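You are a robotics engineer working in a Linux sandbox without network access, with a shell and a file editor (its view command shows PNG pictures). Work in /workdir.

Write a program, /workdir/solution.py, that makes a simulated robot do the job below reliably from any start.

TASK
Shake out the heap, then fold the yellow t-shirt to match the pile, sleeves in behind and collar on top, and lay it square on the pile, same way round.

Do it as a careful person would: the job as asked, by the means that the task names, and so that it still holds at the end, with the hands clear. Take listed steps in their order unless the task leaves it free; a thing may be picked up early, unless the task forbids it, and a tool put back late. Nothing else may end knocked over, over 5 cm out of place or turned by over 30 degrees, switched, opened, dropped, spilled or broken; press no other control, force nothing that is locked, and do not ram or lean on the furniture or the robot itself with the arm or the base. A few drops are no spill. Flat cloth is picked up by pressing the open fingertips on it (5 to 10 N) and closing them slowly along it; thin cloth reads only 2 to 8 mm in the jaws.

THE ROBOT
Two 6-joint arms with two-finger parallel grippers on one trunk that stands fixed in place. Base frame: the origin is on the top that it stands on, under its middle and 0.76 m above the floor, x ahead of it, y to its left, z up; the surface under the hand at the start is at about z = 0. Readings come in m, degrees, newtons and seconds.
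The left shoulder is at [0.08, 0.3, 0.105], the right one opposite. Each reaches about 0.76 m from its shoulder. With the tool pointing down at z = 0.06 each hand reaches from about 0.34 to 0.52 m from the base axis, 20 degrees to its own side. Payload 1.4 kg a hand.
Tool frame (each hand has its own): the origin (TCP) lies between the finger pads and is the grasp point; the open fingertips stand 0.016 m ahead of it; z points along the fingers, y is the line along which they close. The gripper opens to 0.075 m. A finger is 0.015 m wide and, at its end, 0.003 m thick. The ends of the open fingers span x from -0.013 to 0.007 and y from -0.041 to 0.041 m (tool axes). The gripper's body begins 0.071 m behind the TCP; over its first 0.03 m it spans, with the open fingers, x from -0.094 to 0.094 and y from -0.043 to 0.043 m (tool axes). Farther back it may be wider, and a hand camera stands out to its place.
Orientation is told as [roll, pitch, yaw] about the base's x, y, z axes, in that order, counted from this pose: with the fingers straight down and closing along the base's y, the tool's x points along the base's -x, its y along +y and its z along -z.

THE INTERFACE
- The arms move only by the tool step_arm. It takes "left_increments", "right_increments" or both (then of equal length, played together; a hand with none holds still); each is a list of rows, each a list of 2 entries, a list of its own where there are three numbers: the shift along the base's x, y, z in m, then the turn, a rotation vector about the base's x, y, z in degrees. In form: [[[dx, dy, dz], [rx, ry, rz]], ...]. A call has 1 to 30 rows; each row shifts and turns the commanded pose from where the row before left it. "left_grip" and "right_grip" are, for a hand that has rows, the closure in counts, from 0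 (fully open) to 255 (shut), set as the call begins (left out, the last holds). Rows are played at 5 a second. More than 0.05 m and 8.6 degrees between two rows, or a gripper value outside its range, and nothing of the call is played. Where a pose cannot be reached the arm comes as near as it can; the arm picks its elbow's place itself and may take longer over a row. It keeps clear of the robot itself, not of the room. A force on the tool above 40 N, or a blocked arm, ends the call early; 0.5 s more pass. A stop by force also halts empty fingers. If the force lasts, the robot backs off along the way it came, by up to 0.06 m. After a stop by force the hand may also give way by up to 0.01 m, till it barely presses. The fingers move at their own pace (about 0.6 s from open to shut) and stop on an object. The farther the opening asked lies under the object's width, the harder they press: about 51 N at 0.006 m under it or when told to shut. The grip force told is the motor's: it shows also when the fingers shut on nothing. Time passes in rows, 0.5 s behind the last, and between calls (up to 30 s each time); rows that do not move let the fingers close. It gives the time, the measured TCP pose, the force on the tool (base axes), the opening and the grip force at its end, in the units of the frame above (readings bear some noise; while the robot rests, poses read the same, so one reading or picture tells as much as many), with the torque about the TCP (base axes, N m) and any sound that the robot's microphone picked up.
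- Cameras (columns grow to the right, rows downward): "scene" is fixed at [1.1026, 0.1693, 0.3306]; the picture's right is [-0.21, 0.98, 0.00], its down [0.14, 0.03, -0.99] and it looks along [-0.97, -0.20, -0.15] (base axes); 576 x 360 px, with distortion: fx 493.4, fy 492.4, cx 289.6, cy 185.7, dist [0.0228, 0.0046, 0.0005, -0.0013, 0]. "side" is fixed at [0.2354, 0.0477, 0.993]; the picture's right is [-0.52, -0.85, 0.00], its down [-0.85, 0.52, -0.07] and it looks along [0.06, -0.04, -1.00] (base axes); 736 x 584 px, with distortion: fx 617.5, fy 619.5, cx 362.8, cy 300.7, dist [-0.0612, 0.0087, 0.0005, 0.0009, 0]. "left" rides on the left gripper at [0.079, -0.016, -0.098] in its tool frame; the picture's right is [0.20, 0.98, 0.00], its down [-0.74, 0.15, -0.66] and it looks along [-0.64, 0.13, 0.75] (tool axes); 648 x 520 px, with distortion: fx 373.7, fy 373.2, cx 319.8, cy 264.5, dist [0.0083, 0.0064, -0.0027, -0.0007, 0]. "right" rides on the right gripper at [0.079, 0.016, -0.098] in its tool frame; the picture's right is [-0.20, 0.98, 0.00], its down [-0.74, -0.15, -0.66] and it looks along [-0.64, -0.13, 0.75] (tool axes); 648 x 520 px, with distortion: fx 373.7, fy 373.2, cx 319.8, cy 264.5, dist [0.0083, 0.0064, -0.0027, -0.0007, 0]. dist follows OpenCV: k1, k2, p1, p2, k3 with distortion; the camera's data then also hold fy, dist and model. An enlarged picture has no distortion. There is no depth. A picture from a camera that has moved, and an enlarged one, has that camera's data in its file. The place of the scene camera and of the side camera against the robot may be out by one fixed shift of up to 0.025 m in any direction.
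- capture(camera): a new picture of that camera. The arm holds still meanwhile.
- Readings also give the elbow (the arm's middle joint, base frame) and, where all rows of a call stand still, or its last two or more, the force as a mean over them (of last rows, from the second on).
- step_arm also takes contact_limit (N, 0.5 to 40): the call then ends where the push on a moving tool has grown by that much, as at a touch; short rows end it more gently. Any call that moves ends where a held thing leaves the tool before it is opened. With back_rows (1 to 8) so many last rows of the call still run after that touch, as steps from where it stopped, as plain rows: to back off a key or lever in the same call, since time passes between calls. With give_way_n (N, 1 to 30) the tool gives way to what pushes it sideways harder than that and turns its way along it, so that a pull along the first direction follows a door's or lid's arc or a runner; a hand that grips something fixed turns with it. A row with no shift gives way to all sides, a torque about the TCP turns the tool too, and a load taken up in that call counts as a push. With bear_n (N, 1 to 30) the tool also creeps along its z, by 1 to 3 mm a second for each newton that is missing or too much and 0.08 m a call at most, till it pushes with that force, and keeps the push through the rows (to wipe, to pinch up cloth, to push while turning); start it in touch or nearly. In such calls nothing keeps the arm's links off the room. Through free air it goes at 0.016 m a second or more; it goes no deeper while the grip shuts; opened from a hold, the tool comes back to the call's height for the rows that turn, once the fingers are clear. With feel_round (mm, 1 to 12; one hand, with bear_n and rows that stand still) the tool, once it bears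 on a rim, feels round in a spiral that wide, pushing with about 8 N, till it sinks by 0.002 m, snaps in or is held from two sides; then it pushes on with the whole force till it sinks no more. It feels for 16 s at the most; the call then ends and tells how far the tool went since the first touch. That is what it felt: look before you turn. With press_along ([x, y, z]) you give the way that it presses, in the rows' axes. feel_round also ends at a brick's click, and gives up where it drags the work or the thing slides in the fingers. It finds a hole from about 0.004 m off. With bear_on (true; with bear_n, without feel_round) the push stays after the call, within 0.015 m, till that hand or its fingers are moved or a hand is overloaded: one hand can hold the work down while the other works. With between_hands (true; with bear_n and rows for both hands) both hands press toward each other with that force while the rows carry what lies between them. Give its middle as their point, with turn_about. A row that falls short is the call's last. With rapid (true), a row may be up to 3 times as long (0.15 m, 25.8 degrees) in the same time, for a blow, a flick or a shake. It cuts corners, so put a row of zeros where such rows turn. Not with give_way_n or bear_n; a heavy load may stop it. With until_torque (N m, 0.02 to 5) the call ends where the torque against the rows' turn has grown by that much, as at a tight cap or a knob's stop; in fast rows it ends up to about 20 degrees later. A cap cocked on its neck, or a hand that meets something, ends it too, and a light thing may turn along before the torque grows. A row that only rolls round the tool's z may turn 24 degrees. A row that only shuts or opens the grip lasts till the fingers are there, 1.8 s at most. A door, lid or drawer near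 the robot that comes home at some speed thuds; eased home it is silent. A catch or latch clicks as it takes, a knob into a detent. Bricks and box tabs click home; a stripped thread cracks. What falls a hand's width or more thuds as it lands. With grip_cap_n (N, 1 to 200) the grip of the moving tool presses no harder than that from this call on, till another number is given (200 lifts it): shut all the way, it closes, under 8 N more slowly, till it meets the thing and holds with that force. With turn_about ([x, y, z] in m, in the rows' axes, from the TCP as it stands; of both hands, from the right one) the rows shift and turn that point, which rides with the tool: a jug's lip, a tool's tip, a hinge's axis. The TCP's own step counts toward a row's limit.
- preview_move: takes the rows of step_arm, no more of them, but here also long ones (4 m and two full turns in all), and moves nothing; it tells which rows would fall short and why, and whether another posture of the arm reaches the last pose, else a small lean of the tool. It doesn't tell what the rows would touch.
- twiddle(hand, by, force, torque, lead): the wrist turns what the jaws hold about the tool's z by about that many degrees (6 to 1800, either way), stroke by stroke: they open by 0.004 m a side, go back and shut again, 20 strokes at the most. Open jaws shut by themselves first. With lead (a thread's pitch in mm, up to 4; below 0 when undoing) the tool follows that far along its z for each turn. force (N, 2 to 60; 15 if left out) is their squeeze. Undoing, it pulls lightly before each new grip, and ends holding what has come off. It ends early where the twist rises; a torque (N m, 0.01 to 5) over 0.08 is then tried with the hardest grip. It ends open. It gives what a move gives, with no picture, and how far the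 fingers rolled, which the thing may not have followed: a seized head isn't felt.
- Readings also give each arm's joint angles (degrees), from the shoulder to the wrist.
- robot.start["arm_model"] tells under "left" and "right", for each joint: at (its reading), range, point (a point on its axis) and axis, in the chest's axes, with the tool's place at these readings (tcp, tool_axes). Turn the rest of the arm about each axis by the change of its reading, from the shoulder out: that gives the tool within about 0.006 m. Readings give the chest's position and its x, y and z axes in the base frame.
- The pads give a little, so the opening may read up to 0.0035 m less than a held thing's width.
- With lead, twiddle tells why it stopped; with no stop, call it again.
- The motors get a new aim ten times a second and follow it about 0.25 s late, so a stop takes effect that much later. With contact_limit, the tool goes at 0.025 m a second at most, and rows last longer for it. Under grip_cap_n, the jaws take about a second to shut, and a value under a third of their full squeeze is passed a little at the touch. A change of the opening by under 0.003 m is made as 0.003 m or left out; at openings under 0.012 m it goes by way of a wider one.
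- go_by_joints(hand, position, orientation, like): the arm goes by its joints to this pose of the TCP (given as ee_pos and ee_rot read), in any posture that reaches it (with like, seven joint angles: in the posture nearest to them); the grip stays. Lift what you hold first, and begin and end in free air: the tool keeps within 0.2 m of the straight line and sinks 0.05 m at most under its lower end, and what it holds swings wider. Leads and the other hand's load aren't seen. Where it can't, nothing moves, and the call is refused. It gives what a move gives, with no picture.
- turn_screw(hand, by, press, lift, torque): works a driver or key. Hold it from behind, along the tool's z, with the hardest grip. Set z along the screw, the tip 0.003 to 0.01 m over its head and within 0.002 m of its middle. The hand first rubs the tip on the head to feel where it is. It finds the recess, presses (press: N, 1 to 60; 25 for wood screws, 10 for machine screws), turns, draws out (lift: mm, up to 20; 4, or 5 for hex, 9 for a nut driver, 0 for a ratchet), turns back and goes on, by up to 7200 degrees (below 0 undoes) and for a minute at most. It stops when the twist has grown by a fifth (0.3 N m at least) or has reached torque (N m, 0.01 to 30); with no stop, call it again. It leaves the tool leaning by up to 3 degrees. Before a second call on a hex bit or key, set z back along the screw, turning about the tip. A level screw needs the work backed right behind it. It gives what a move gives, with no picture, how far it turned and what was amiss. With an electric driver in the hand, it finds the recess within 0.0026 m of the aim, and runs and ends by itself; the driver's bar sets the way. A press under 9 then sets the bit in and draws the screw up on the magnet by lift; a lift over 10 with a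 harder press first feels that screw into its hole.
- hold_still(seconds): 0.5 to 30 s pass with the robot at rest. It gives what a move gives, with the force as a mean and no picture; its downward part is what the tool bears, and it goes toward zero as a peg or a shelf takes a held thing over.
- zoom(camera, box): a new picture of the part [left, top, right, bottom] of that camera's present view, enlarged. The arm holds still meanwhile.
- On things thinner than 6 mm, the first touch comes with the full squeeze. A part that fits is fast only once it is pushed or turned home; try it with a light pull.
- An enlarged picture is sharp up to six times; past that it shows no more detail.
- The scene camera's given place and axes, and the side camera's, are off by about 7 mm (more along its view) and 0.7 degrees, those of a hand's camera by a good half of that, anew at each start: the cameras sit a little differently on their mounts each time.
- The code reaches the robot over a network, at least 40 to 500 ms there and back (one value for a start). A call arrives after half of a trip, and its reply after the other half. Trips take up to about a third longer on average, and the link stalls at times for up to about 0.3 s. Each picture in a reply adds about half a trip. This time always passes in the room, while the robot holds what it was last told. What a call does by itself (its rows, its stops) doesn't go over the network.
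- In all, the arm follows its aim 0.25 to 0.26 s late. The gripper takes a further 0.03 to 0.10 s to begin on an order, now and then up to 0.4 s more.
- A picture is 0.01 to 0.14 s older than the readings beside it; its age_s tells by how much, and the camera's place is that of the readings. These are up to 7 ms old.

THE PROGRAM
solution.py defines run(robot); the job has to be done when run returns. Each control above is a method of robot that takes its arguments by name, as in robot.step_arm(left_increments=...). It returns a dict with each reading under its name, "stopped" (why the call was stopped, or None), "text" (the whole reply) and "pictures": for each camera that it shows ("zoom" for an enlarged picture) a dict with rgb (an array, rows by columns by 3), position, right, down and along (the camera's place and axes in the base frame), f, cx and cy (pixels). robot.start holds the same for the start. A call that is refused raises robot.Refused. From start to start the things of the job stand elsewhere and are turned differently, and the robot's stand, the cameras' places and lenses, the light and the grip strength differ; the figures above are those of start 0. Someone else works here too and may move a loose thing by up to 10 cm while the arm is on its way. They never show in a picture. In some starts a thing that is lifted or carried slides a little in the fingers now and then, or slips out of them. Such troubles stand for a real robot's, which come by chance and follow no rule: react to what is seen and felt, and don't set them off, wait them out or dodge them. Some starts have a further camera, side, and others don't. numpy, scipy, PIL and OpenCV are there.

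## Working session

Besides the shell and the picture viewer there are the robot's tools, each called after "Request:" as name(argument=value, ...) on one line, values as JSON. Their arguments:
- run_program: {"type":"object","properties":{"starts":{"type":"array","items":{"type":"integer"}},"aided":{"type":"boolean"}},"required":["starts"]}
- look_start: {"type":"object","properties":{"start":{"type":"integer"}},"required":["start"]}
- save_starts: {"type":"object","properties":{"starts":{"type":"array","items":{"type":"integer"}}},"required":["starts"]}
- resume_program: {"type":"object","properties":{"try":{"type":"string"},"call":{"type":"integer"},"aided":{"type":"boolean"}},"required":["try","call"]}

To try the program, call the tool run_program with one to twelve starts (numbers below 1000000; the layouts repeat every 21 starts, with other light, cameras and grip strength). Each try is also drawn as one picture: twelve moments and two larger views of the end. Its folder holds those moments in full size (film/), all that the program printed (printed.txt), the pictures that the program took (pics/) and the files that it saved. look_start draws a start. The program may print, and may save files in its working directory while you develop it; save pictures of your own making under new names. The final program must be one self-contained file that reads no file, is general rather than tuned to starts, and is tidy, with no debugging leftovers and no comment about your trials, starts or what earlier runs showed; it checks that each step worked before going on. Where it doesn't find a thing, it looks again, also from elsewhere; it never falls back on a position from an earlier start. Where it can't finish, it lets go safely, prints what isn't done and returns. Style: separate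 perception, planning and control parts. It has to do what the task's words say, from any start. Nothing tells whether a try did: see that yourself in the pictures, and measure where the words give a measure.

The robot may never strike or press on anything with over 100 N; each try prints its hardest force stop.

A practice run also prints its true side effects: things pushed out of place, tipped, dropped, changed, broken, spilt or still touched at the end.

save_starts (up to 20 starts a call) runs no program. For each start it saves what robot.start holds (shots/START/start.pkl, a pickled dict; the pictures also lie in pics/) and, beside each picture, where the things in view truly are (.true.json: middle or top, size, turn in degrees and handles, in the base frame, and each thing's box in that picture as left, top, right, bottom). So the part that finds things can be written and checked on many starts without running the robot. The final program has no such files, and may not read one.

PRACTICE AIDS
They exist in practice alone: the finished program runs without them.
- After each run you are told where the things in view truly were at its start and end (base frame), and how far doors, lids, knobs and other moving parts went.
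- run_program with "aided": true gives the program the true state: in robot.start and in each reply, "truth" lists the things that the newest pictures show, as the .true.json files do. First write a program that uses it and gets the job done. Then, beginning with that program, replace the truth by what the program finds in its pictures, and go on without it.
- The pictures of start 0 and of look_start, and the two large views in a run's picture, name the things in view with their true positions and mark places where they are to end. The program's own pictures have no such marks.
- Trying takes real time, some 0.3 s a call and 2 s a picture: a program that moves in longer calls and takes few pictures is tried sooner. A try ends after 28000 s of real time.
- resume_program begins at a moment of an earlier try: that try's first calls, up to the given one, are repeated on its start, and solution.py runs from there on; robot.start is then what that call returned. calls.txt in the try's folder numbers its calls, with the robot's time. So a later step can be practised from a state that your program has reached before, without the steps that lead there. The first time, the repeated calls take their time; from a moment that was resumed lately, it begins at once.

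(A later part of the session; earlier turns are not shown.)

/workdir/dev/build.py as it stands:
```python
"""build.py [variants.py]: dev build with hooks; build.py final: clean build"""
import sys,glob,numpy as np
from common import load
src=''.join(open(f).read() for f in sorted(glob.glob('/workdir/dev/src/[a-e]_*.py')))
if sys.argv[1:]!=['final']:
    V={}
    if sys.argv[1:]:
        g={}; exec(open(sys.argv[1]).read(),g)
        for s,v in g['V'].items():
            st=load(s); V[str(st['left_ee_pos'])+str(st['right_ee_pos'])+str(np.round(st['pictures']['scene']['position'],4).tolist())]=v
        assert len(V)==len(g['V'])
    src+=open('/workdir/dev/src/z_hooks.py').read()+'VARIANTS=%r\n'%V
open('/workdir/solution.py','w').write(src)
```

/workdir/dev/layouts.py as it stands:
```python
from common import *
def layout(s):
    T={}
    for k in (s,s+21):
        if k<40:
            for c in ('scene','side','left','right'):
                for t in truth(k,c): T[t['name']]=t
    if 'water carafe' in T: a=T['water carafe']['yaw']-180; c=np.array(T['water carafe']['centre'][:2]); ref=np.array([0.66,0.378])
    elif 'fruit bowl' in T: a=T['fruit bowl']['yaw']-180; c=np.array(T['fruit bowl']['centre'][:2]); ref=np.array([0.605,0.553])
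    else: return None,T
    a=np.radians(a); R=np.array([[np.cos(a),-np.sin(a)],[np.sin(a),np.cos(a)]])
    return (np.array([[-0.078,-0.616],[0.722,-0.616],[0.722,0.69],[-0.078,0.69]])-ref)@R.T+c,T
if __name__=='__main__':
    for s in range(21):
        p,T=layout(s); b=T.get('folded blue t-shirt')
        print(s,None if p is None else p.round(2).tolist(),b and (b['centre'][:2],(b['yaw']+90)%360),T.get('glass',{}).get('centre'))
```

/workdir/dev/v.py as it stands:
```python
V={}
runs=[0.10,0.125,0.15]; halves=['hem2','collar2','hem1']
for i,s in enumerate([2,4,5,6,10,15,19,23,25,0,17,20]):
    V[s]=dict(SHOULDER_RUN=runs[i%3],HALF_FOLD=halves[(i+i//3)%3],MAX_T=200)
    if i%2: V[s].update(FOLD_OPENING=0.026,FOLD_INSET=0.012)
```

```bash
cd /workdir/dev; cat src/d_control.py src/e_job.py src/z_hooks.py
```

```text
# ======================================================================================
# Control
# ======================================================================================

STILL = [[0, 0, 0], [0, 0, 0]]
HOVER, PINCH_FORCE, EMPTY = 0.05, 6, 0.0008


class Unfinished(Exception):
    """The job cannot be carried on."""


class Arms:
    """Moves the two arms and keeps their latest readings."""

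    def __init__(self, robot):
        self.robot, self.reading = robot, robot.start
        self.waypoint = {}

    def pose(self, hand):
        rot = Rotation.from_euler("xyz", self.reading[hand + "_ee_rot"], degrees=True).as_matrix() @ DOWN
        return Pose(np.array(self.reading[hand + "_ee_pos"]) + rot @ TIP, rot)

    def opening(self, hand):
        return self.reading[hand + "_grip_width"]

    def holding(self, hands):
        return all(self.opening(hand) > EMPTY for hand in hands)

    def step(self, rows, opening=None, **options):
        """Plays rows for one hand or both; False if something stopped them."""
        if opening is not None:
            options.update({hand + "_grip": round(255 * (1 - opening / 0.075)) for hand in rows})
        for first in range(0, len(next(iter(rows.values()))), 30):
            self.reading = self.robot.step_arm(**{hand + "_increments": rows[hand][first:first + 30]
                                                  for hand in rows}, **options)
            if self.reading["stopped"]:
                return False
        return True

    def play(self, paths, opening=None, rapid=False, pause=0):
        """Goes through poses, one row for each unless the step to it is too long for that."""
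        longest, widest = (0.11, 22) if rapid else (0.049, 8.4)
        rows = {hand: [STILL] * pause for hand in paths}
        here = {hand: self.pose(hand) for hand in paths}
        for poses in zip(*paths.values()):
            steps = {}
            for hand, pose in zip(paths, poses):
                steps[hand] = (pose.tip - pose.rot @ TIP - here[hand].tip + here[hand].rot @ TIP,
                               Rotation.from_matrix(pose.rot @ here[hand].rot.T).as_rotvec(degrees=True))
                here[hand] = pose
            count = max(1, *(math.ceil(max(norm(d) / longest, norm(w) / widest)) for d, w in steps.values()))
            for hand, (d, w) in steps.items():
                rows[hand] += [[(d / count).tolist(), (w / count).tolist()]] * count
        return self.step(rows, opening, **({"rapid": True} if rapid else {}))

    def travel(self, goals, opening=None):
        """Goes briskly through free air to each hand's poses in turn, with the joints turning evenly."""
        paths = {hand: [] for hand in goals}
        here = {hand: self.pose(hand) for hand in goals}
        for poses in zip(*goals.values()):
            ends = {hand: (joints_for(hand, *here[hand])[0], joints_for(hand, *pose)[0])
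                    for hand, pose in zip(goals, poses)}
            count = max(math.ceil(max(np.abs(b - a).max() / 15, norm(pose.tip - here[hand].tip) / 0.07))
                        for (hand, (a, b)), pose in zip(ends.items(), poses))
            for (hand, (a, b)), pose in zip(ends.items(), poses):
                lowest = min(here[hand].tip[2], pose.tip[2], 0.13)
                for q in np.linspace(a, b, count + 1)[1:-1]:
                    tip, rot = skeleton(hand, q)[0]
                    paths[hand].append(leant(hand, at(tip, max(tip[2], lowest)), rot))
                paths[hand].append(pose)
                here[hand] = pose
        return self.play(paths, opening, rapid=True)

    def park(self):
        """Raises both hands, shut, to where their cameras look down on the table."""
        goals = {hand: [skeleton(hand, LOOK_JOINTS[hand])[0]] for hand in HANDS}
        for _ in range(2):
            away = {hand: poses for hand, poses in goals.items()
                    if norm(self.pose(hand).tip - poses[0].tip) > 0.03 or self.opening(hand) > 0.005}
            if away:
                self.travel(away, 0.0)

    def hover(self, grips, opening):
        """Brings the open fingers over their grips; False if they do not get there."""
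        goals = {hand: [drawn_back(hand, pose_of(raised(grip, HOVER)), 0.08), leant(hand, *pose_of(raised(grip, HOVER)))]
                 for hand, grip in grips.items()}
        self.travel(goals, opening)
        return self.arrived({hand: poses[-1] for hand, poses in goals.items()}, 0.03)

    def pinch(self, grips):
        """Presses the fingertips on the cloth, closes them along it and raises it a little."""
        near = {hand: Pose(grip[:3] - 0.012 * pose_of(grip).rot[:, 2], pose_of(grip).rot)
                for hand, grip in grips.items()}
        for _ in range(2):
            self.play({hand: [pose] for hand, pose in near.items()})
            if all(norm((self.pose(hand).tip - pose.tip)[:2]) < 0.005 for hand, pose in near.items()):
                break
        self.step({hand: [STILL] * 4 for hand in grips}, bear_n=PINCH_FORCE)
        self.step({hand: [STILL] * 3 for hand in grips}, 0.0, bear_n=PINCH_FORCE)
        self.step({hand: [[[0, 0, 0.025], [0, 0, 0]]] for hand in grips})
        self.waypoint.update(grips)
        return self.holding(grips)

    def carry(self, legs, step):
        """Carries the cloth through waypoints in steps of at most this length, for as long as either
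        hand has it; False if a hand loses it or does not arrive."""
        paths = {hand: [] for hand in legs}
        here = {hand: np.r_[self.pose(hand).tip, self.waypoint[hand][3:]] for hand in legs}
        for waypoints in zip(*legs.values()):
            count = max(math.ceil(max(norm((w - here[hand])[:3]) / step, norm((w - here[hand])[3:]) / 8, 0.1))
                        for hand, w in zip(legs, waypoints))
            for hand, waypoint in zip(legs, waypoints):
                paths[hand] += [leant(hand, *pose_of(w)) for w in np.linspace(here[hand], waypoint, count + 1)[1:]]
                here[hand] = waypoint
        self.waypoint.update(here)
        for _ in range(3):
            self.play(paths)
            if self.arrived({hand: path[-1] for hand, path in paths.items()}, 0.02):
                return self.holding(legs)
            if not any(self.holding([hand]) for hand in legs):
                break
            gaps = sum(norm([pose.tip for pose in path] - self.pose(hand).tip) for hand, path in paths.items())
            paths = {hand: path[gaps.argmin():] for hand, path in paths.items()}
        return False

    def arrived(self, poses, within):
        return all(norm(self.pose(hand).tip - pose.tip) < within for hand, pose in poses.items())

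    def shake(self, hands):
        stroke = vec(0.1, 0, -0.04)
        rows = [[stroke.tolist(), [0, 0, 0]], STILL, [(-stroke).tolist(), [0, 0, 0]], STILL] * 2
        return self.step({hand: rows for hand in hands}, rapid=True) and self.holding(hands)

    def release(self, hands):
        """Opens the fingers a little and draws them up out of the cloth."""
        paths = {}
        for hand in hands:
            clear = leant(hand, self.pose(hand).tip + vec(0, 0, 0.035), self.pose(hand).rot)
            paths[hand] = [clear] + [drawn_back(hand, clear, up) for up in (0.03, 0.06)]
        self.play(paths, 0.026, pause=3)


class Eyes:
    """Takes the pictures and keeps what they have taught about the room and the fixed camera."""

    def __init__(self, robot, arms):
        self.robot, self.arms = robot, arms
        self.fixed = ["side"] if "side" in robot.start["pictures"] else []
        self.shift = np.zeros(2)
        self.shirt_place = vec(0.3, 0)
        self.room = Room()

    def view(self, camera):
        picture = self.robot.capture(camera=camera)["pictures"][camera]
        bodies = []
        for hand in HANDS:
            bodies += finger_bodies(self.arms.pose(hand), self.arms.opening(hand))
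            if hand != camera:
                bodies += arm_bodies(hand, self.arms.pose(hand))
        return View(camera, picture, bodies, self.shift if camera == "side" else (0, 0))

    def look(self, survey=False):
        """The table as it is now, with the hands out of the way."""
        self.arms.park()
        views = [self.view(camera) for camera in self.fixed]
        scene = Scene(views, self.shirt_place)
        if survey or not scene.whole():
            views = views + [self.view(hand) for hand in HANDS]
            if not survey:
                align(views, self.shirt_place)
            wider = Scene(views, self.shirt_place)
            self.room.learn(wider)
            scene = scene if scene.whole() else wider
        if scene.shirt is None:
            raise Unfinished("the yellow t-shirt is not to be seen")
        self.room.learn(scene)
        self.shirt_place = scene.centre
        return scene

    def find_pile(self, scene):
        """The frame of the pile's top shirt, from a hand's camera over it if the scene does not show it well."""
        pile = find_pile(scene) if len(scene.views) == len(self.fixed) else None
        for attempt in range(3):
            if pile is not None and pile.sure and pile.seen > 0.7 and pile.misfit < 0.005:
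                return pile.frame
            target = self.room.pile_place() if pile is None else pile.frame.world((FOLDED_LENGTH / 2, 0))
            if target is None:
                target = Frame((0.1, 0), (40, -40, 0)[attempt]).world((0.45, 0))
            poses = {hand: viewpoint(hand, at(target, PILE_TOP)) for hand in HANDS}
            hand = min(HANDS, key=lambda hand: poses[hand][1])
            self.arms.park()
            self.arms.travel({hand: [poses[hand][0]]}, 0.075)
            views = [self.view(hand)]
            self.arms.step({hand: [STILL] * 3}, 0.0)
            pile = find_pile(Scene(views + [self.view(hand)], self.shirt_place))
        raise Unfinished("the pile is not to be seen")

    def offset(self, scene, hand, place):
        """Where the hovering hand's camera finds the cloth, from where the scene has it; None if
        the cloth there is no longer as it was."""
        offset, misfit = offset_seen(scene.depth, self.view(hand), SHIRT, place, CLOTH_Z)
        if misfit > 0.0045 or norm(offset) > 0.045:
            return None
        if scene.views[0].name == "side":
            self.shift = self.shift + 0.4 * np.clip(offset, -0.02, 0.02)
        return offset


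# ======================================================================================
# The job
# ======================================================================================

class Job:
    def __init__(self, robot):
        self.arms = Arms(robot)
        self.eyes = Eyes(robot, self.arms)
        self.room = self.eyes.room
        self.scene = None

    def perform(self, move):
        """Carries out a move and looks at what came of it; False if it was broken off."""
        done = self.handle(move)
        ends = np.mean([leg[-1][:2] for leg in move.legs[-1].values()], 0)
        self.eyes.shirt_place = (self.eyes.shirt_place + ends) / 2
        self.scene = self.eyes.look()
        return done

    def handle(self, move):
        arms, hands = self.arms, list(move.grips)
        if not arms.hover(move.grips, move.opening):
            return False
        shifts = {}
        for hand, grip in move.grips.items():
            offset = self.eyes.offset(self.scene, hand, grip[:2])
            if offset is None:
                return False
            shifts[hand] = way(offset, 0, 0)
        held = arms.pinch({hand: grip + shifts[hand] for hand, grip in move.grips.items()})
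        done = held
        for number, legs in enumerate(move.legs if held else []):
            if number and done:
                done = arms.shake(hands)
            if any(arms.holding([hand]) for hand in hands):
                done &= arms.carry({hand: [w + move.rides * shifts[hand] for w in leg] for hand, leg in legs.items()},
                                   move.step)
        arms.release(hands)
        return done

    def shake_out(self):
        """Gets the shirt flat on the table, back up, and gives its frame."""
        draws, shakes = 0, 0
        for _ in range(SPREAD_TRIES):
            collar = find_collar(self.scene)
            move = None
            if collar.merit > COLLAR_SHOWS:
                flat = find_flat(self.scene, collar)
                if shakes and collar.front < FRONT_SHOWS and flat.body > (0.95 if shakes < 2 else 0.9):
                    return flat.frame
                move = plan_shake(self.scene, collar, self.room)
                shakes += move is not None
            if move is None:
                move = plan_draw(self.scene, self.room, draws // 2)
                draws += 1
            if move is not None:
                self.perform(move)
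        raise Unfinished("the t-shirt would not lie flat")

    def fold_sides(self, frame):
        for side, part in ((1, "sleeve"), (1, "hem"), (-1, "sleeve"), (-1, "hem"), (1, "rest"), (-1, "rest")):
            for _ in range(2):
                move = plan_flap(self.scene, frame, self.room, side, part)
                if move is None or self.perform(move):
                    break

    def do(self):
        self.scene = self.eyes.look(survey=True)
        frame = self.shake_out()
        self.fold_sides(frame)
        self.perform(plan_halving(self.scene, frame))
        face_up = HALF_FOLD == "collar2"
        toward = frame.angle + (0 if face_up else 180)
        local = Frame(frame.origin, toward).local(self.scene.points)
        u = np.percentile(local[np.abs(local[:, 1]) < 0.04, 0], 0.5)
        t = np.mean(np.percentile(local[local[:, 0] < u + 0.06, 1], (2, 98)))
        pile = self.eyes.find_pile(self.scene)
        self.perform(plan_stacking(Frame(frame.origin, toward).world((u, t)), toward, face_up, pile))


SPREAD_TRIES = 4


def run(robot):
    job = Job(robot)
    try:
        job.do()
    except Unfinished as reason:
        print("Not done:", reason)


# ---- development hooks (not part of the final program)
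import builtins, time as _time, os as _os, pickle as _pickle, traceback as _tb
def print(*a,**k):
    with open('log.txt','a') as f: builtins.print(*a,file=f)
def _r(x,n=3):
    if isinstance(x,Frame): return (_r(x.origin),round(wrap(x.angle),1))
    if isinstance(x,np.ndarray): return np.round(x,n).tolist()
    if isinstance(x,dict): return {k:_r(v,n) for k,v in x.items()}
    if isinstance(x,(tuple,list)): return [_r(v,n) for v in x]
    if isinstance(x,(float,np.floating)): return round(float(x),4)
    return x
class _Spy:
    def __init__(s,robot): s.r=robot; s.start=robot.start; s.Refused=robot.Refused; s.n=0; s.t0=_time.time(); s.truth={}; s.t=0
    def __getattr__(s,k): return getattr(s.r,k)
    def capture(s,camera):
        r=s.r.capture(camera=camera); s.n+=1
        for t in r.get('truth') or []: s.truth[t['name']]=t
        print('[%d] pic %s'%(s.n,camera)); return r
    def step_arm(s,**k):
        l=s.r.step_arm(**k); s.n+=1; s.t=l['time_s']
        names=[f.name for f in _tb.extract_stack()]; tag=[n for n in names if n in('park','hover','pinch','carry','shake','release','peer','stroke','push')]
        o='[%d] %-7s t=%.1f w=%.0f'%(s.n,tag[-1] if tag else '',l['time_s'],_time.time()-s.t0)
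        for h in HANDS:
            if h+'_increments' in k:
                R=Rotation.from_euler('xyz',l[h+'_ee_rot'],degrees=True).as_matrix()@DOWN
                o+=' |%s%d %s %s F%s g%s'%(h[0],len(k[h+'_increments']),_r(np.array(l[h+'_ee_pos'])+R@TIP),[round(v) for v in l[h+'_ee_rot']],[round(v) for v in l[h+'_wrist_force']],l[h+'_grip_width'])
        extra=[x for x in l['text'].split('\n') if x and not x.startswith(('time_s','left_','right_','chest','left joints','right joints','stops so far'))]
        print(o.replace(', ',','),('## '+str(extra)[:400]) if extra else '',('STOPPED '+str(l['stopped'])) if l['stopped'] else ''); return l
def _watch(name,show):
    f=globals()[name]
    def g(*a,**k):
        r=f(*a,**k); print('   ',name,str(show(r,a)).replace(', ',',')); return r
    globals()[name]=g
_mv=lambda r,a:([x for x in a if isinstance(x,(str,int))],r and (_r(r.grips),'->',{h:_r(l[-1]) for h,l in r.legs[-1].items()}))
for _n in list(globals()):
    if _n.startswith('plan_'): _watch(_n,_mv)
    elif _n.startswith('find_') or _n in('offset_seen','roomiest'): _watch(_n,lambda r,a:_r(r))
_look=Eyes.look
def _look2(self,*a,**k):
    sc=_look(self,*a,**k); spy=self.robot; y=spy.truth.get('yellow t-shirt')
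    print('    LOOK %d views %d area %.4f centre %s shift %s'%(spy.n,len(sc.views),sc.area,_r(sc.centre),_r(self.shift)), y and 'TRUTH c %s top %s open %s neck %s'%(y['centre'],y['top_z'],y['lies_open'],y['neck']))
    im=np.zeros(MAP_SHAPE+(3,),np.uint8); best=np.zeros(MAP_SHAPE)
    for v in sc.views:
        m=np.where(v.laid(v.labels,CLOTH_Z)==UNSEEN,0,v.steepness()+(v.name=='side')); b=m>best
        im[b]=v.laid(v.rgb,CLOTH_Z,True)[b]; best[b]=m[b]
    cv2.imwrite('map_%03d.png'%spy.n,im[...,::-1])
    if spy.t>MAX_T: raise Unfinished('dev time limit')
    return sc
Eyes.look=_look2
MAX_T=1e9
_run=run
def run(robot):
    key=str(robot.start['left_ee_pos'])+str(robot.start['right_ee_pos'])+str(np.round(robot.start['pictures']['scene']['position'],4).tolist())
    v=VARIANTS.get(key,{}); globals().update(v); print('variant',v,_os.getcwd())
    spy=_Spy(robot)
    try: _run(spy)
    except Exception: print(_tb.format_exc())
    for cam in ('scene',): spy.capture(cam)
    print('END',_r({k:{a:b for a,b in t.items() if a!='box'} for k,t in spy.truth.items() if 'shirt' in k}))
```

```bash
cd /workdir/dev; cat fake3.py maps.py plib.py common.py; ls ../runs | tail -30
```

```text
"""stand-in: kinematic arms (every row checked) and a drawn cloth.  fake3.py STARTS [noside] [K=V ...]"""
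import sys,os,importlib.util,numpy as np,cv2
sys.path.insert(0,'/workdir/dev')
from common import *
from layouts import layout
A=np.array
def module():
    sp=importlib.util.spec_from_file_location('sol','/workdir/solution.py'); m=importlib.util.module_from_spec(sp); sp.loader.exec_module(m); return m
m=module(); RES=0.0015; ORG=A([-0.3,-0.9]); SH=(900,1200)
def px(p): return np.round(((A(p)-ORG)/RES)[...,::-1]*16).astype(np.int32)
def fill(im,p,c): cv2.fillPoly(im,[px(p)],c,cv2.LINE_8,4)
def line(im,p,c,w=2): cv2.polylines(im,[px(p)],False,c,w,cv2.LINE_AA,4)
YEL=(185,140,35,255); DARK=(160,120,30,255); an=np.radians(np.linspace(-80,80,30))
FRONT=np.c_[0.06*np.cos(an),0.062*np.sin(an)]; SEAM=m.mirrored(m.TOP_EDGE[:3])+(0.012,0)
def move(im,F0,F1,flip=1):
    src=A([[0,0],[0.1,0],[0,0.1]]); M=cv2.getAffineTransform(np.float32(px(F0.world(src))/16),np.float32(px(F1.world(src*(flip,1)))/16))
    return cv2.warpAffine(im,M,SH[::-1],flags=cv2.INTER_NEAREST)
GRID=np.moveaxis(np.indices(SH),0,-1)*RES+ORG
class F:
    class Refused(Exception): pass
    def __init__(s,n,side=True):
        s.start=load(n); s.st=dict(s.start,text='',stopped=None); s.bad=[]; s.path=None; s.z=0.004; s.acts=[]
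        if not side: s.start['pictures'].pop('side')
        tp,T=layout(n%21); tp=layout(0)[0]+0.02 if tp is None else tp; s.bg=np.zeros(SH+(4,),np.uint8); s.bg[:]=(150,125,95,255); fill(s.bg,tp,(160,162,168,255))
        b=T.get('folded blue t-shirt') or dict(centre=[0.75,0.02],yaw=169); s.pf=m.Frame(m.Frame(b['centre'][:2],b['yaw']-90).world((-0.1115,0)),b['yaw']-90)
        s.pile=np.zeros_like(s.bg); fill(s.pile,s.pf.world(m.FOLDED_OUTLINE),(70,115,160,255)); line(s.pile,s.pf.world(FRONT),(58,98,138,255),5)
        p=load(n)['pictures']['side']; uv=project(p,np.dstack([GRID,np.full(SH,0.004)])).astype(np.float32)
        ye=(cv2.remap(m.classify(p['rgb']),uv[...,0],uv[...,1],cv2.INTER_NEAREST)==m.SHIRT)&(m.norm(GRID-T['yellow t-shirt']['centre'][:2])<0.17)
        s.cloth=np.zeros_like(s.bg); s.cloth[m.closed(ye,3)]=YEL
    def pose(s,h,st=None):
        st=st or s.st; R=m.Rotation.from_euler('xyz',st[h+'_ee_rot'],degrees=True).as_matrix()@m.DOWN; return A(st[h+'_ee_pos'])+R@m.TIP,R
    def preview_move(s,**k): return {'text':'every row is in reach'}
    def step_arm(s,**k):
        f=3 if k.get('rapid') else 1; st=dict(s.st); lens=set(); notes=[]; hands=[h for h in m.HANDS if h+'_increments' in k]
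        if s.path and any(k.get(h+'_grip',255)<250 for h in hands): s.act(s.path); s.path=None
        for h in hands:
            rows=k[h+'_increments']; assert 1<=len(rows)<=30; lens.add(len(rows))
            p=A(st[h+'_ee_pos']); R=s.pose(h)[1]; q0=m.joints_for(h,p+R@m.TIP,R)[0]
            if 'bear_n' in k and h+'_grip' not in k: p=p+R[:,2]*0.009
            for i,(d,w) in enumerate(rows):
                assert np.linalg.norm(d)<=0.05*f and np.linalg.norm(w)<=8.6*f,(d,w)
                p=p+d; R=m.Rotation.from_rotvec(w,degrees=True).as_matrix()@R; tip=p+R@m.TIP; q,mg=m.joints_for(h,tip,R)
                crowd=m.strain(h,tip,R)-max(4-mg,0)
                if mg<-1.5 or np.abs(q-q0).max()>24*min(f,1.7) or crowd>(4 if tip[2]<0.16 else 14): notes.append('%s row %d %s margin %.0f jump %.0f crowd %.0f'%(h[0],i,tip.round(2),mg,np.abs(q-q0).max(),crowd))
                q0=q
                if s.path is not None and h in s.path: s.path[h].append(tip)
            st[h+'_ee_pos']=p.round(4).tolist(); st[h+'_ee_rot']=m.Rotation.from_matrix(R@m.DOWN.T).as_euler('xyz',degrees=True).round(2).tolist()
            if h+'_grip' in k: st[h+'_grip_width']=round(max(0.004*('bear_n' in k),0.075*(1-k[h+'_grip']/255)),4)
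        if 'bear_n' in k and any(k.get(h+'_grip')==255 for h in hands): s.path={h:[s.pose(h,st)[0]] for h in hands}
        assert len(lens)==1
        st['time_s']+=lens.pop()*0.2+0.8; st['text']=' '.join(notes[:1]+notes[1:][-1:]); s.st=st
        if notes: s.bad.append((len(s.acts),len(notes),notes[len(notes)//2]))
        return st
    def act(s,path):
        P=np.mean([A(v) for v in path.values()],0); top=P[:,2].max(); a,b=P[0,:2],P[-1,:2]; back=m.angle_of(P[-6,:2]-b) if len(P)>6 else 0
        if top>0.42 and len(path)==1:
            s.acts.append('draw'); G=m.Frame(m.Frame(b,back).world((0.215,0.085)),back-90); s.cloth[:]=0
            fill(s.cloth,G.world(m.mirrored(m.TOP_EDGE+[(0.09,0.23),(0.16,0.2),(0.16,0)])),YEL); line(s.cloth,G.world(SEAM),DARK)
        elif top>0.42:
            s.acts.append('shake'); G=m.Frame(m.Frame(b,back).world((-0.05,0)),back); s.cloth[:]=0; fill(s.cloth,G.world(m.SHIRT_OUTLINE),YEL); line(s.cloth,G.world(SEAM),DARK); s.G=G
        elif P[-1,2]>0.05:
            s.acts.append('stack'); s.cloth[:]=0; G=m.Frame(m.Frame(b,back).world((0.215,0)),back+180); s.z=0.066
            fill(s.cloth,G.world(m.FOLDED_OUTLINE),YEL); line(s.cloth,G.world(FRONT),DARK,5); s.acts.append(str((s.pf.local(G.origin).round(3).tolist(),round(m.wrap(G.angle-s.pf.angle)))))
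        else:
            s.acts.append('fold'); G=m.Frame((a+b)/2-0.008*m.unit(m.angle_of(a-b)),m.angle_of(a-b)); L=G.local(GRID); sel=L[...,0]>0
            if m.norm(a-b)<0.25 or abs(m.wrap(2*(G.angle-s.G.angle)))>90: sel&=np.abs(L[...,1])<0.17
            part=s.cloth*sel[...,None]; s.cloth[sel]=0; part=move(part.astype(np.uint8),G,G,-1); s.cloth[part[...,3]>0]=part[part[...,3]>0]
    def capture(s,camera):
        if camera in m.HANDS:
            sg=m.SIDE[camera]; R=s.pose(camera)[1]; ax=A([[0.20*sg,0.98,0],[-0.74,0.15*sg,-0.66],[-0.64,0.13*sg,0.75]]); U,_,V=np.linalg.svd(ax); ax=U@V@R.T
            p=dict(position=A(s.st[camera+'_ee_pos'])+R@[0.079,-0.016*sg,-0.098],right=ax[0],down=ax[1],along=ax[2],f=373.7,cx=320,cy=264); size=(648,520)
        else: p=dict(s.start['pictures'][camera],dist=None); p['fy']=p['f']; size=p['rgb'].shape[1::-1]
        X,Y=np.meshgrid(np.arange(size[0]),np.arange(size[1])); d=np.dstack([(X-p['cx'])/p['f'],(Y-p['cy'])/p['f'],np.ones(X.shape)])@A([p['right'],p['down'],p['along']])
        out=np.zeros(size[::-1]+(3,),np.uint8); out[:]=(150,125,95)
        for z,layer in sorted([(0,s.bg),(0.038,s.pile),(s.z,s.cloth)],key=lambda l:l[0]):
            W=A(p['position'])+d*((z-p['position'][2])/np.minimum(d[...,2:],-0.01)); uv=((W[...,:2]+((0.008,-0.005) if camera=='side' else 0)-ORG)/RES).astype(np.float32)
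            im=cv2.remap(layer,uv[...,1],uv[...,0],cv2.INTER_NEAREST); out[im[...,3]>0]=im[im[...,3]>0][:,:3]
        p['rgb']=out; return dict(s.st,pictures={camera:p})
if __name__=='__main__':
    for n in eval('['+sys.argv[1]+']'):
        d=f'/workdir/runs/fk_start{n}'; os.system(f'rm -rf {d}; mkdir -p {d}'); os.chdir(d); m=module(); f=F(n,'noside' not in sys.argv)
        for kv in sys.argv[2:]:
            if '=' in kv: setattr(m,kv.split('=')[0],eval(kv.split('=')[1])); m.VARIANTS={}
        m.run(f); log=open('log.txt').read()
        print(n,'t=%.0f'%f.st['time_s'],' '.join(f.acts),[l for l in log.split('\n') if 'Not done' in l or 'Error' in l])
        for b in f.bad[:4]: print('      ',b)
import sys,glob,os
from common import *
run=sys.argv[1]; starts=sys.argv[2].split(',') if len(sys.argv)>2 and sys.argv[2]!='all' else sorted([d.split('start')[1] for d in glob.glob(f'../runs/{run}_start*')],key=int)
sel=eval(sys.argv[3]) if len(sys.argv)>3 else slice(None); W=int(sys.argv[4]) if len(sys.argv)>4 else 200
x0,x1,y0,y1=eval(sys.argv[5]) if len(sys.argv)>5 else (0.04,0.72,-0.45,0.42)
rows=[]
for s in starts:
    ims=[]
    for f in sorted(glob.glob(f'../runs/{run}_start{s}/map_*.png'))[sel]:
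        im=rd(f)[int((x0+0.1)/0.002):int((x1+0.1)/0.002),int((y0+0.7)/0.002):int((y1+0.7)/0.002)][::-1,::-1]
        im=cv2.resize(im,(W,int(W*im.shape[0]/im.shape[1])),interpolation=cv2.INTER_AREA); cv2.putText(im,f'{s}:{int(f[-7:-4])}',(2,12),0,0.45,(255,0,0),1); ims.append(im)
    if ims: rows.append(ims)
n=max(map(len,rows)); z=np.zeros_like(rows[0][0]); per=max(1,1600//(n*W))
rows=[np.hstack(r+[z]*(n-len(r))) for r in rows]; rows+=[np.zeros_like(rows[0])]*(-len(rows)%per)
out=np.vstack([np.hstack(rows[i:i+per]) for i in range(0,len(rows),per)]); save('m.png',out); print(out.shape)
import sys,glob,json,time
sys.path.insert(0,'/workdir/dev')
from common import *
for f in sorted(glob.glob('/workdir/dev/src/[a-e]_*.py')): exec(compile(open(f).read(),f,'exec'))
def canvas(scene,z=0.004):
    im=np.zeros(MAP_SHAPE+(3,),np.uint8); best=np.zeros(MAP_SHAPE)
    for v in scene.views:
        m=np.where(v.laid(v.labels,z)==UNSEEN,0,v.steepness()+(v.name=='side')); b=m>best
        im[b]=v.laid(v.rgb,z,True)[b]; best[b]=m[b]
    return im
def dots(im,pts,c,r=1):
    for p in np.atleast_2d(pts):
        q=cell_of(p[:2]); cv2.circle(im,(int(round(q[1])),int(round(q[0]))),r,c,-1)
def crop(im,xr,yr):
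    a=cell_of((xr[0],yr[0])).astype(int); b=cell_of((xr[1],yr[1])).astype(int)
    a=np.maximum(a,0); return np.ascontiguousarray(im[a[0]:b[0],a[1]:b[1]][::-1,::-1])
PAL=np.array([[0,0,0],[150,90,40],[200,200,200],[255,220,0],[0,80,255],[0,160,0]],np.uint8)
import pickle, json, numpy as np, cv2, os
def load(s):
    return pickle.load(open(f'/workdir/shots/{s}/start.pkl','rb'))
def truth(s,cam='side'):
    return json.load(open(f'/workdir/shots/{s}/pics/000_{cam}.true.json'))['things']
def save(name,rgb):
    cv2.imwrite('/workdir/dev/out/'+name,cv2.cvtColor(np.ascontiguousarray(rgb),cv2.COLOR_RGB2BGR))
def sheet(ims,cols,size=None,labels=None):
    if size is None: size=ims[0].shape[1::-1]
    rows=(len(ims)+cols-1)//cols
    out=np.zeros((rows*size[1],cols*size[0],3),np.uint8)
    for i,im in enumerate(ims):
        if im.ndim==2: im=np.dstack([im]*3)
        t=cv2.resize(im,size,interpolation=cv2.INTER_AREA)
        if labels is not None: cv2.putText(t,str(labels[i]),(4,16),0,0.55,(255,0,0),2)
        out[i//cols*size[1]:(i//cols+1)*size[1],i%cols*size[0]:(i%cols+1)*size[0]]=t
    return out
def project(p,X):
    X=np.asarray(X,float); d=X-p['position']
    z=d@p['along']; x=(d@p['right'])/z; y=(d@p['down'])/z
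    if p.get('dist') is not None:
        k1,k2,p1,p2,k3=p['dist']; r2=x*x+y*y
        s=1+k1*r2+k2*r2*r2+k3*r2**3
        x,y=x*s+2*p1*x*y+p2*(r2+2*x*x), y*s+p1*(r2+2*y*y)+2*p2*x*y
    return np.stack([p['f']*x+p['cx'],p.get('fy',p['f'])*y+p['cy']],-1)
def topview(p,z=0,xr=(-0.2,0.8),yr=(-0.75,0.75),res=0.003):
    xs=np.arange(xr[1],xr[0],-res); ys=np.arange(yr[1],yr[0],-res)
    Y,X=np.meshgrid(ys,xs)
    uv=project(p,np.stack([X,Y,np.full_like(X,z)],-1)).astype(np.float32)
    return cv2.remap(p['rgb'],uv[...,0],uv[...,1],cv2.INTER_LINEAR)
def rd(path):
    return cv2.cvtColor(cv2.imread(path),cv2.COLOR_BGR2RGB)
def pic(path):
    j=json.load(open(path[:-4]+'.json')); p={k:(np.array(v) if isinstance(v,list) else v) for k,v in j.items()}; p['rgb']=rd(path); return p
008_start15
008_start17
008_start19
008_start2
008_start20
008_start23
008_start25
008_start4
008_start5
008_start6
fk_start0
fk_start1
fk_start10
fk_start11
fk_start12
fk_start13
fk_start14
fk_start15
fk_start16
fk_start17
fk_start18
fk_start2
fk_start20
fk_start3
fk_start4
fk_start5
fk_start6
fk_start7
fk_start8
fk_start9
```

```bash
cd /workdir/dev; python3 build.py v.py && python3 fake3.py "2,0"
```

```text
2 t=153 draw shake fold fold fold fold fold stack ([0.0, -0.001], 0) []
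0 t=159 draw shake fold fold fold fold fold stack ([-0.0, 0.0], 0) []
```

Request:
run_program(starts=[2,4,5,6,10,15,19,23,25,0,17,20], aided=true)

```text
start 2: the program ran to its end; ended at 121 s after 55 calls; force stops 0; side effects: none; picture: runs/009_start2/film.png
truly, at the start (base frame, m): yellow t-shirt middle [0.205, 0.066, 0.033], its own corners (two of the hem, then the upper outer ends) [[0.131, 0.049, 0.002], [0.182, 0.064, 0.001], [0.257, -0.027, 0.001], [0.139, 0.129, 0.001]], the middle of its top edge [0.284, 0.045, 0.003], 19% lying open; folded blue t-shirt middle [0.339, 0.272, 0.031], turned -100.0 degrees; folded green t-shirt middle [0.336, 0.259, 0.01], turned -102.0 degrees; glass middle [0.635, 0.228, 0.045], turned -174.0 degrees; water carafe middle [0.66, 0.378, 0.105], turned 180.0 degrees; orange middle [0.57, 0.563, 0.038], turned -177.0 degrees; fruit bowl middle [0.605, 0.553, 0.036], turned -180.0 degrees; apple middle [0.642, 0.554, 0.037], turned -179.0 degrees
truly, at the end (base frame, m): yellow t-shirt middle [0.331, -0.063, 0.011], its own corners (two of the hem, then the upper outer ends) [[0.548, 0.024, 0.012], [0.486, -0.175, 0.009], [0.274, -0.204, 0.001], [0.309, 0.099, 0.001]], the middle of its top edge [0.18, -0.04, 0.002], 64% lying open; folded blue t-shirt middle [0.339, 0.272, 0.031], turned -100.0 degrees; folded green t-shirt middle [0.336, 0.259, 0.01], turned -102.0 degrees; water carafe middle [0.66, 0.378, 0.105], turned 180.0 degrees; glass middle [0.635, 0.228, 0.045], turned -174.0 degrees

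start 4: the program ran to its end; ended at 111 s after 51 calls; force stops 0; side effects: none; picture: runs/009_start4/film.png
truly, at the start (base frame, m): yellow t-shirt middle [0.204, 0.036, 0.033], its own corners (two of the hem, then the upper outer ends) [[0.127, 0.039, 0.002], [0.181, 0.04, 0.001], [0.229, -0.067, 0.001], [0.157, 0.115, 0.001]], the middle of its top edge [0.274, -0.005, 0.003], 19% lying open; folded blue t-shirt middle [0.324, 0.264, 0.031], turned -67.0 degrees; folded green t-shirt middle [0.326, 0.256, 0.01], turned -70.0 degrees; glass middle [0.616, 0.263, 0.045], turned -170.0 degrees; water carafe middle [0.66, 0.378, 0.105], turned 180.0 degrees; orange middle [0.57, 0.563, 0.038], turned -177.0 degrees; fruit bowl middle [0.605, 0.553, 0.036], turned -180.0 degrees; apple middle [0.642, 0.554, 0.037], turned -179.0 degrees
truly, at the end (base frame, m): yellow t-shirt middle [0.343, -0.076, 0.013], its own corners (two of the hem, then the upper outer ends) [[0.417, 0.14, 0.011], [0.331, -0.043, 0.006], [0.319, -0.296, 0.007], [0.333, 0.119, 0.004]], the middle of its top edge [0.314, -0.11, 0.005], 39% lying open; folded blue t-shirt middle [0.324, 0.264, 0.031], turned -67.0 degrees; folded green t-shirt middle [0.326, 0.256, 0.01], turned -70.0 degrees; glass middle [0.616, 0.263, 0.045], turned -170.0 degrees; water carafe middle [0.66, 0.378, 0.105], turned 180.0 degrees

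start 5: the program ran to its end; ended at 121 s after 54 calls; force stops 0; side effects: none; picture: runs/009_start5/film.png
truly, at the start (base frame, m): yellow t-shirt middle [0.229, 0.043, 0.033], its own corners (two of the hem, then the upper outer ends) [[0.153, 0.037, 0.002], [0.206, 0.045, 0.001], [0.267, -0.055, 0.001], [0.172, 0.115, 0.001]], the middle of its top edge [0.304, 0.012, 0.003], 18% lying open; folded blue t-shirt middle [0.299, 0.301, 0.031], turned -70.0 degrees; folded green t-shirt middle [0.301, 0.296, 0.01], turned -73.0 degrees; water carafe middle [0.66, 0.378, 0.105], turned 180.0 degrees; glass middle [0.657, 0.221, 0.045], turned -178.0 degrees; orange middle [0.57, 0.563, 0.038], turned -177.0 degrees; fruit bowl middle [0.605, 0.553, 0.036], turned -180.0 degrees; apple middle [0.642, 0.554, 0.037], turned -179.0 degrees
truly, at the end (base frame, m): yellow t-shirt middle [0.334, 0.001, 0.012], its own corners (two of the hem, then the upper outer ends) [[0.427, -0.008, 0.004], [0.312, 0.137, 0.002], [0.402, 0.211, 0.012], [0.323, -0.246, 0.001]], the middle of its top edge [0.425, -0.04, 0.014], 47% lying open; folded blue t-shirt middle [0.303, 0.309, 0.031], turned -64.0 degrees; folded green t-shirt middle [0.302, 0.297, 0.01], turned -73.0 degrees; water carafe middle [0.66, 0.378, 0.105], turned 180.0 degrees

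start 6: the program ran to its end; ended at 107 s after 48 calls; force stops 0; side effects: none; picture: runs/009_start6/film.png
truly, at the start (base frame, m): yellow t-shirt middle [0.198, 0.059, 0.033], its own corners (two of the hem, then the upper outer ends) [[0.131, 0.022, 0.002], [0.176, 0.05, 0.001], [0.273, -0.016, 0.001], [0.117, 0.102, 0.001]], the middle of its top edge [0.279, 0.061, 0.003], 19% lying open; folded blue t-shirt middle [0.307, 0.287, 0.031], turned -88.0 degrees; folded green t-shirt middle [0.307, 0.279, 0.01], turned -90.0 degrees; glass middle [0.631, 0.273, 0.045], turned 171.0 degrees; water carafe middle [0.66, 0.378, 0.105], turned 180.0 degrees; orange middle [0.57, 0.563, 0.038], turned -177.0 degrees; fruit bowl middle [0.605, 0.553, 0.036], turned -180.0 degrees
truly, at the end (base frame, m): yellow t-shirt middle [0.33, -0.01, 0.016], its own corners (two of the hem, then the upper outer ends) [[0.364, 0.002, 0.007], [0.347, 0.05, 0.002], [0.322, 0.182, 0.006], [0.382, -0.24, 0.007]], the middle of its top edge [0.411, -0.017, 0.02], 35% lying open; folded blue t-shirt middle [0.307, 0.287, 0.031], turned -88.0 degrees; folded green t-shirt middle [0.307, 0.279, 0.01], turned -90.0 degrees; water carafe middle [0.66, 0.378, 0.105], turned 180.0 degrees; glass middle [0.631, 0.273, 0.045], turned 171.0 degrees

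start 10: the program ran to its end; ended at 113 s after 49 calls; force stops 0; side effects: none; picture: runs/009_start10/film.png
truly, at the start (base frame, m): yellow t-shirt middle [0.165, 0.072, 0.033], its own corners (two of the hem, then the upper outer ends) [[0.093, 0.046, 0.002], [0.142, 0.067, 0.001], [0.228, -0.013, 0.001], [0.091, 0.127, 0.001]], the middle of its top edge [0.246, 0.062, 0.003], 19% lying open; folded blue t-shirt middle [0.356, 0.271, 0.031], turned -80.0 degrees; folded green t-shirt middle [0.359, 0.269, 0.01], turned -83.0 degrees; water carafe middle [0.66, 0.378, 0.105], turned 180.0 degrees; glass middle [0.665, 0.228, 0.045], turned 174.0 degrees; orange middle [0.569, 0.566, 0.038], turned -178.0 degrees; fruit bowl middle [0.604, 0.556, 0.036], turned 179.0 degrees; apple middle [0.641, 0.557, 0.037], turned 180.0 degrees
truly, at the end (base frame, m): yellow t-shirt middle [0.325, -0.043, 0.016], its own corners (two of the hem, then the upper outer ends) [[0.31, -0.302, 0.013], [0.216, -0.055, 0.014], [0.323, 0.152, 0.015], [0.297, -0.065, 0.001]], the middle of its top edge [0.357, 0.056, 0.002], 41% lying open; folded blue t-shirt middle [0.356, 0.271, 0.031], turned -80.0 degrees; folded green t-shirt middle [0.359, 0.269, 0.01], turned -83.0 degrees; water carafe middle [0.66, 0.378, 0.105], turned 180.0 degrees; glass middle [0.665, 0.228, 0.045], turned 174.0 degrees

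start 15: the program ran to its end; ended at 119 s after 51 calls; force stops 0; side effects: none; picture: runs/009_start15/film.png
truly, at the start (base frame, m): yellow t-shirt middle [0.224, 0.02, 0.033], its own corners (two of the hem, then the upper outer ends) [[0.15, 0.0, 0.002], [0.201, 0.017, 0.001], [0.278, -0.071, 0.001], [0.155, 0.081, 0.001]], the middle of its top edge [0.303, 0.002, 0.003], 19% lying open; folded blue t-shirt middle [0.319, 0.272, 0.031], turned -105.0 degrees; folded green t-shirt middle [0.315, 0.264, 0.01], turned -108.0 degrees; glass middle [0.64, 0.277, 0.045], turned -176.0 degrees; water carafe middle [0.66, 0.378, 0.105], turned 180.0 degrees; orange middle [0.553, 0.566, 0.038], turned -177.0 degrees; fruit bowl middle [0.589, 0.556, 0.036], turned -180.0 degrees; apple middle [0.626, 0.558, 0.037], turned -179.0 degrees
truly, at the end (base frame, m): yellow t-shirt middle [0.315, -0.042, 0.011], its own corners (two of the hem, then the upper outer ends) [[0.348, -0.012, 0.019], [0.33, -0.31, 0.012], [0.327, -0.062, 0.001], [0.261, 0.173, 0.001]], the middle of its top edge [0.391, 0.102, 0.002], 45% lying open; folded blue t-shirt middle [0.319, 0.272, 0.031], turned -105.0 degrees; folded green t-shirt middle [0.315, 0.264, 0.01], turned -108.0 degrees; water carafe middle [0.66, 0.378, 0.105], turned 180.0 degrees; glass middle [0.64, 0.277, 0.045], turned -176.0 degrees

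start 19: the program ran to its end; ended at 118 s after 51 calls; force stops 0; side effects: none; picture: runs/009_start19/film.png
truly, at the start (base frame, m): yellow t-shirt middle [0.228, 0.044, 0.033], its own corners (two of the hem, then the upper outer ends) [[0.153, 0.031, 0.002], [0.205, 0.043, 0.001], [0.275, -0.051, 0.001], [0.166, 0.111, 0.001]], the middle of its top edge [0.306, 0.019, 0.003], 19% lying open; folded blue t-shirt middle [0.338, 0.268, 0.031], turned -95.0 degrees; folded green t-shirt middle [0.336, 0.255, 0.01], turned -97.0 degrees; glass middle [0.609, 0.256, 0.045], turned 162.0 degrees; water carafe middle [0.66, 0.378, 0.105], turned 180.0 degrees; orange middle [0.57, 0.563, 0.038], turned -177.0 degrees; fruit bowl middle [0.605, 0.553, 0.036], turned -180.0 degrees; apple middle [0.642, 0.554, 0.037], turned -179.0 degrees
truly, at the end (base frame, m): yellow t-shirt middle [0.308, -0.092, 0.017], its own corners (two of the hem, then the upper outer ends) [[0.31, 0.137, 0.002], [0.283, -0.081, 0.002], [0.285, -0.301, 0.029], [0.323, 0.03, 0.001]], the middle of its top edge [0.361, -0.152, 0.009], 31% lying open; folded blue t-shirt middle [0.338, 0.268, 0.031], turned -95.0 degrees; folded green t-shirt middle [0.336, 0.255, 0.01], turned -97.0 degrees; glass middle [0.609, 0.256, 0.045], turned 162.0 degrees; water carafe middle [0.66, 0.378, 0.105], turned 180.0 degrees

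start 23: the program ran to its end; ended at 113 s after 49 calls; force stops 0; side effects: none; picture: runs/009_start23/film.png
truly, at the start (base frame, m): yellow t-shirt middle [0.205, 0.066, 0.033], its own corners (two of the hem, then the upper outer ends) [[0.131, 0.049, 0.002], [0.182, 0.064, 0.001], [0.257, -0.027, 0.001], [0.139, 0.129, 0.001]], the middle of its top edge [0.284, 0.045, 0.003], 19% lying open; folded blue t-shirt middle [0.339, 0.272, 0.031], turned -100.0 degrees; folded green t-shirt middle [0.336, 0.259, 0.01], turned -102.0 degrees; glass middle [0.635, 0.228, 0.045], turned -174.0 degrees; water carafe middle [0.66, 0.378, 0.105], turned 180.0 degrees; orange middle [0.57, 0.563, 0.038], turned -177.0 degrees; fruit bowl middle [0.605, 0.553, 0.036], turned -180.0 degrees
truly, at the end (base frame, m): yellow t-shirt middle [0.328, -0.055, 0.017], its own corners (two of the hem, then the upper outer ends) [[0.223, -0.01, 0.002], [0.363, 0.11, 0.002], [0.282, 0.024, 0.004], [0.328, -0.281, 0.004]], the middle of its top edge [0.339, -0.043, 0.032], 33% lying open; folded blue t-shirt middle [0.339, 0.272, 0.031], turned -100.0 degrees; folded green t-shirt middle [0.336, 0.259, 0.01], turned -102.0 degrees; water carafe middle [0.66, 0.378, 0.105], turned 180.0 degrees; glass middle [0.635, 0.228, 0.045], turned -174.0 degrees

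start 25: the program ran to its end; ended at 51 s after 25 calls; force stops 0; side effects: none; picture: runs/009_start25/film.png
truly, at the start (base frame, m): yellow t-shirt middle [0.204, 0.036, 0.033], its own corners (two of the hem, then the upper outer ends) [[0.127, 0.039, 0.002], [0.181, 0.04, 0.001], [0.229, -0.067, 0.001], [0.157, 0.115, 0.001]], the middle of its top edge [0.274, -0.005, 0.003], 19% lying open; folded blue t-shirt middle [0.324, 0.264, 0.031], turned -67.0 degrees; folded green t-shirt middle [0.326, 0.256, 0.01], turned -70.0 degrees; glass middle [0.616, 0.263, 0.045], turned -170.0 degrees; water carafe middle [0.66, 0.378, 0.105], turned 180.0 degrees; orange middle [0.57, 0.563, 0.038], turned -177.0 degrees; fruit bowl middle [0.605, 0.553, 0.036], turned -180.0 degrees; apple middle [0.642, 0.554, 0.037], turned -179.0 degrees
truly, at the end (base frame, m): yellow t-shirt middle [0.379, -0.061, 0.015], its own corners (two of the hem, then the upper outer ends) [[0.404, 0.026, 0.001], [0.462, -0.012, 0.029], [0.308, -0.303, 0.001], [0.376, 0.142, 0.004]], the middle of its top edge [0.311, -0.072, 0.012], 36% lying open; folded blue t-shirt middle [0.324, 0.264, 0.031], turned -67.0 degrees; folded green t-shirt middle [0.326, 0.256, 0.01], turned -70.0 degrees; glass middle [0.616, 0.263, 0.045], turned -170.0 degrees; water carafe middle [0.66, 0.378, 0.105], turned 180.0 degrees

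start 0: the program ran to its end; ended at 141 s after 52 calls; force stops 0; side effects: none; picture: runs/009_start0/film.png
truly, at the start (base frame, m): yellow t-shirt middle [0.313, 0.003, 0.033], its own corners (two of the hem, then the upper outer ends) [[0.352, 0.069, 0.002], [0.328, 0.021, 0.001], [0.21, 0.028, 0.001], [0.405, 0.008, 0.001]], the middle of its top edge [0.245, -0.041, 0.003], 19% lying open; folded blue t-shirt middle [0.313, -0.337, 0.031], turned 136.0 degrees; folded green t-shirt middle [0.307, -0.33, 0.01], turned 133.0 degrees; orange middle [0.349, -0.659, 0.038], turned 48.0 degrees; glass middle [0.074, -0.478, 0.045], turned 34.0 degrees; water carafe middle [0.154, -0.593, 0.105], turned 45.0 degrees; fruit bowl middle [0.317, -0.677, 0.036], turned 45.0 degrees; apple middle [0.291, -0.704, 0.037], turned 46.0 degrees
truly, at the end (base frame, m): yellow t-shirt middle [0.263, 0.028, 0.016], its own corners (two of the hem, then the upper outer ends) [[0.297, 0.051, 0.005], [0.21, 0.21, 0.002], [0.261, 0.187, 0.001], [0.35, -0.203, 0.012]], the middle of its top edge [0.323, 0.048, 0.007], 37% lying open; folded blue t-shirt middle [0.313, -0.349, 0.031], turned 133.0 degrees; folded green t-shirt middle [0.307, -0.338, 0.01], turned 131.0 degrees; water carafe middle [0.154, -0.593, 0.105], turned 45.0 degrees

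start 17: the program ran to its end; ended at 103 s after 51 calls; force stops 0; side effects: none; picture: runs/009_start17/film.png
truly, at the start (base frame, m): yellow t-shirt middle [0.336, 0.003, 0.033], its own corners (two of the hem, then the upper outer ends) [[0.365, 0.073, 0.002], [0.347, 0.023, 0.001], [0.23, 0.013, 0.001], [0.426, 0.02, 0.001]], the middle of its top edge [0.274, -0.05, 0.003], 19% lying open; folded blue t-shirt middle [0.359, -0.322, 0.031], turned 149.0 degrees; folded green t-shirt middle [0.356, -0.322, 0.01], turned 146.0 degrees; glass middle [0.164, -0.49, 0.045], turned 48.0 degrees
truly, at the end (base frame, m): yellow t-shirt middle [0.294, -0.035, 0.017], its own corners (two of the hem, then the upper outer ends) [[0.316, 0.17, 0.008], [0.382, -0.038, 0.001], [0.267, -0.087, 0.016], [0.365, 0.092, 0.004]], the middle of its top edge [0.347, -0.158, 0.027], 31% lying open; folded blue t-shirt middle [0.366, -0.329, 0.031], turned 142.0 degrees; folded green t-shirt middle [0.362, -0.327, 0.01], turned 140.0 degrees; glass middle [0.164, -0.49, 0.045], turned 48.0 degrees

start 20: the program ran to its end; ended at 128 s after 54 calls; force stops 0; side effects: none; picture: runs/009_start20/film.png
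truly, at the start (base frame, m): yellow t-shirt middle [0.235, -0.056, 0.033], its own corners (two of the hem, then the upper outer ends) [[0.296, -0.011, 0.002], [0.255, -0.045, 0.001], [0.15, 0.008, 0.001], [0.321, -0.088, 0.001]], the middle of its top edge [0.155, -0.069, 0.003], 19% lying open; folded blue t-shirt middle [0.325, -0.264, 0.031], turned 134.0 degrees; folded green t-shirt middle [0.319, -0.256, 0.01], turned 131.0 degrees; orange middle [0.349, -0.659, 0.038], turned 48.0 degrees; glass middle [0.087, -0.5, 0.045], turned 72.0 degrees; water carafe middle [0.154, -0.593, 0.105], turned 45.0 degrees; fruit bowl middle [0.317, -0.677, 0.036], turned 45.0 degrees; apple middle [0.291, -0.704, 0.037], turned 46.0 degrees
truly, at the end (base frame, m): yellow t-shirt middle [0.321, 0.005, 0.011], its own corners (two of the hem, then the upper outer ends) [[0.285, 0.227, 0.002], [0.306, 0.089, 0.001], [0.181, -0.184, 0.02], [0.464, 0.111, 0.001]], the middle of its top edge [0.422, -0.129, 0.003], 57% lying open; folded blue t-shirt middle [0.322, -0.317, 0.031], turned 118.0 degrees; folded green t-shirt middle [0.328, -0.296, 0.01], turned 117.0 degrees; water carafe middle [0.154, -0.593, 0.105], turned 45.0 degrees; glass middle [0.087, -0.5, 0.045], turned 72.0 degrees
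```

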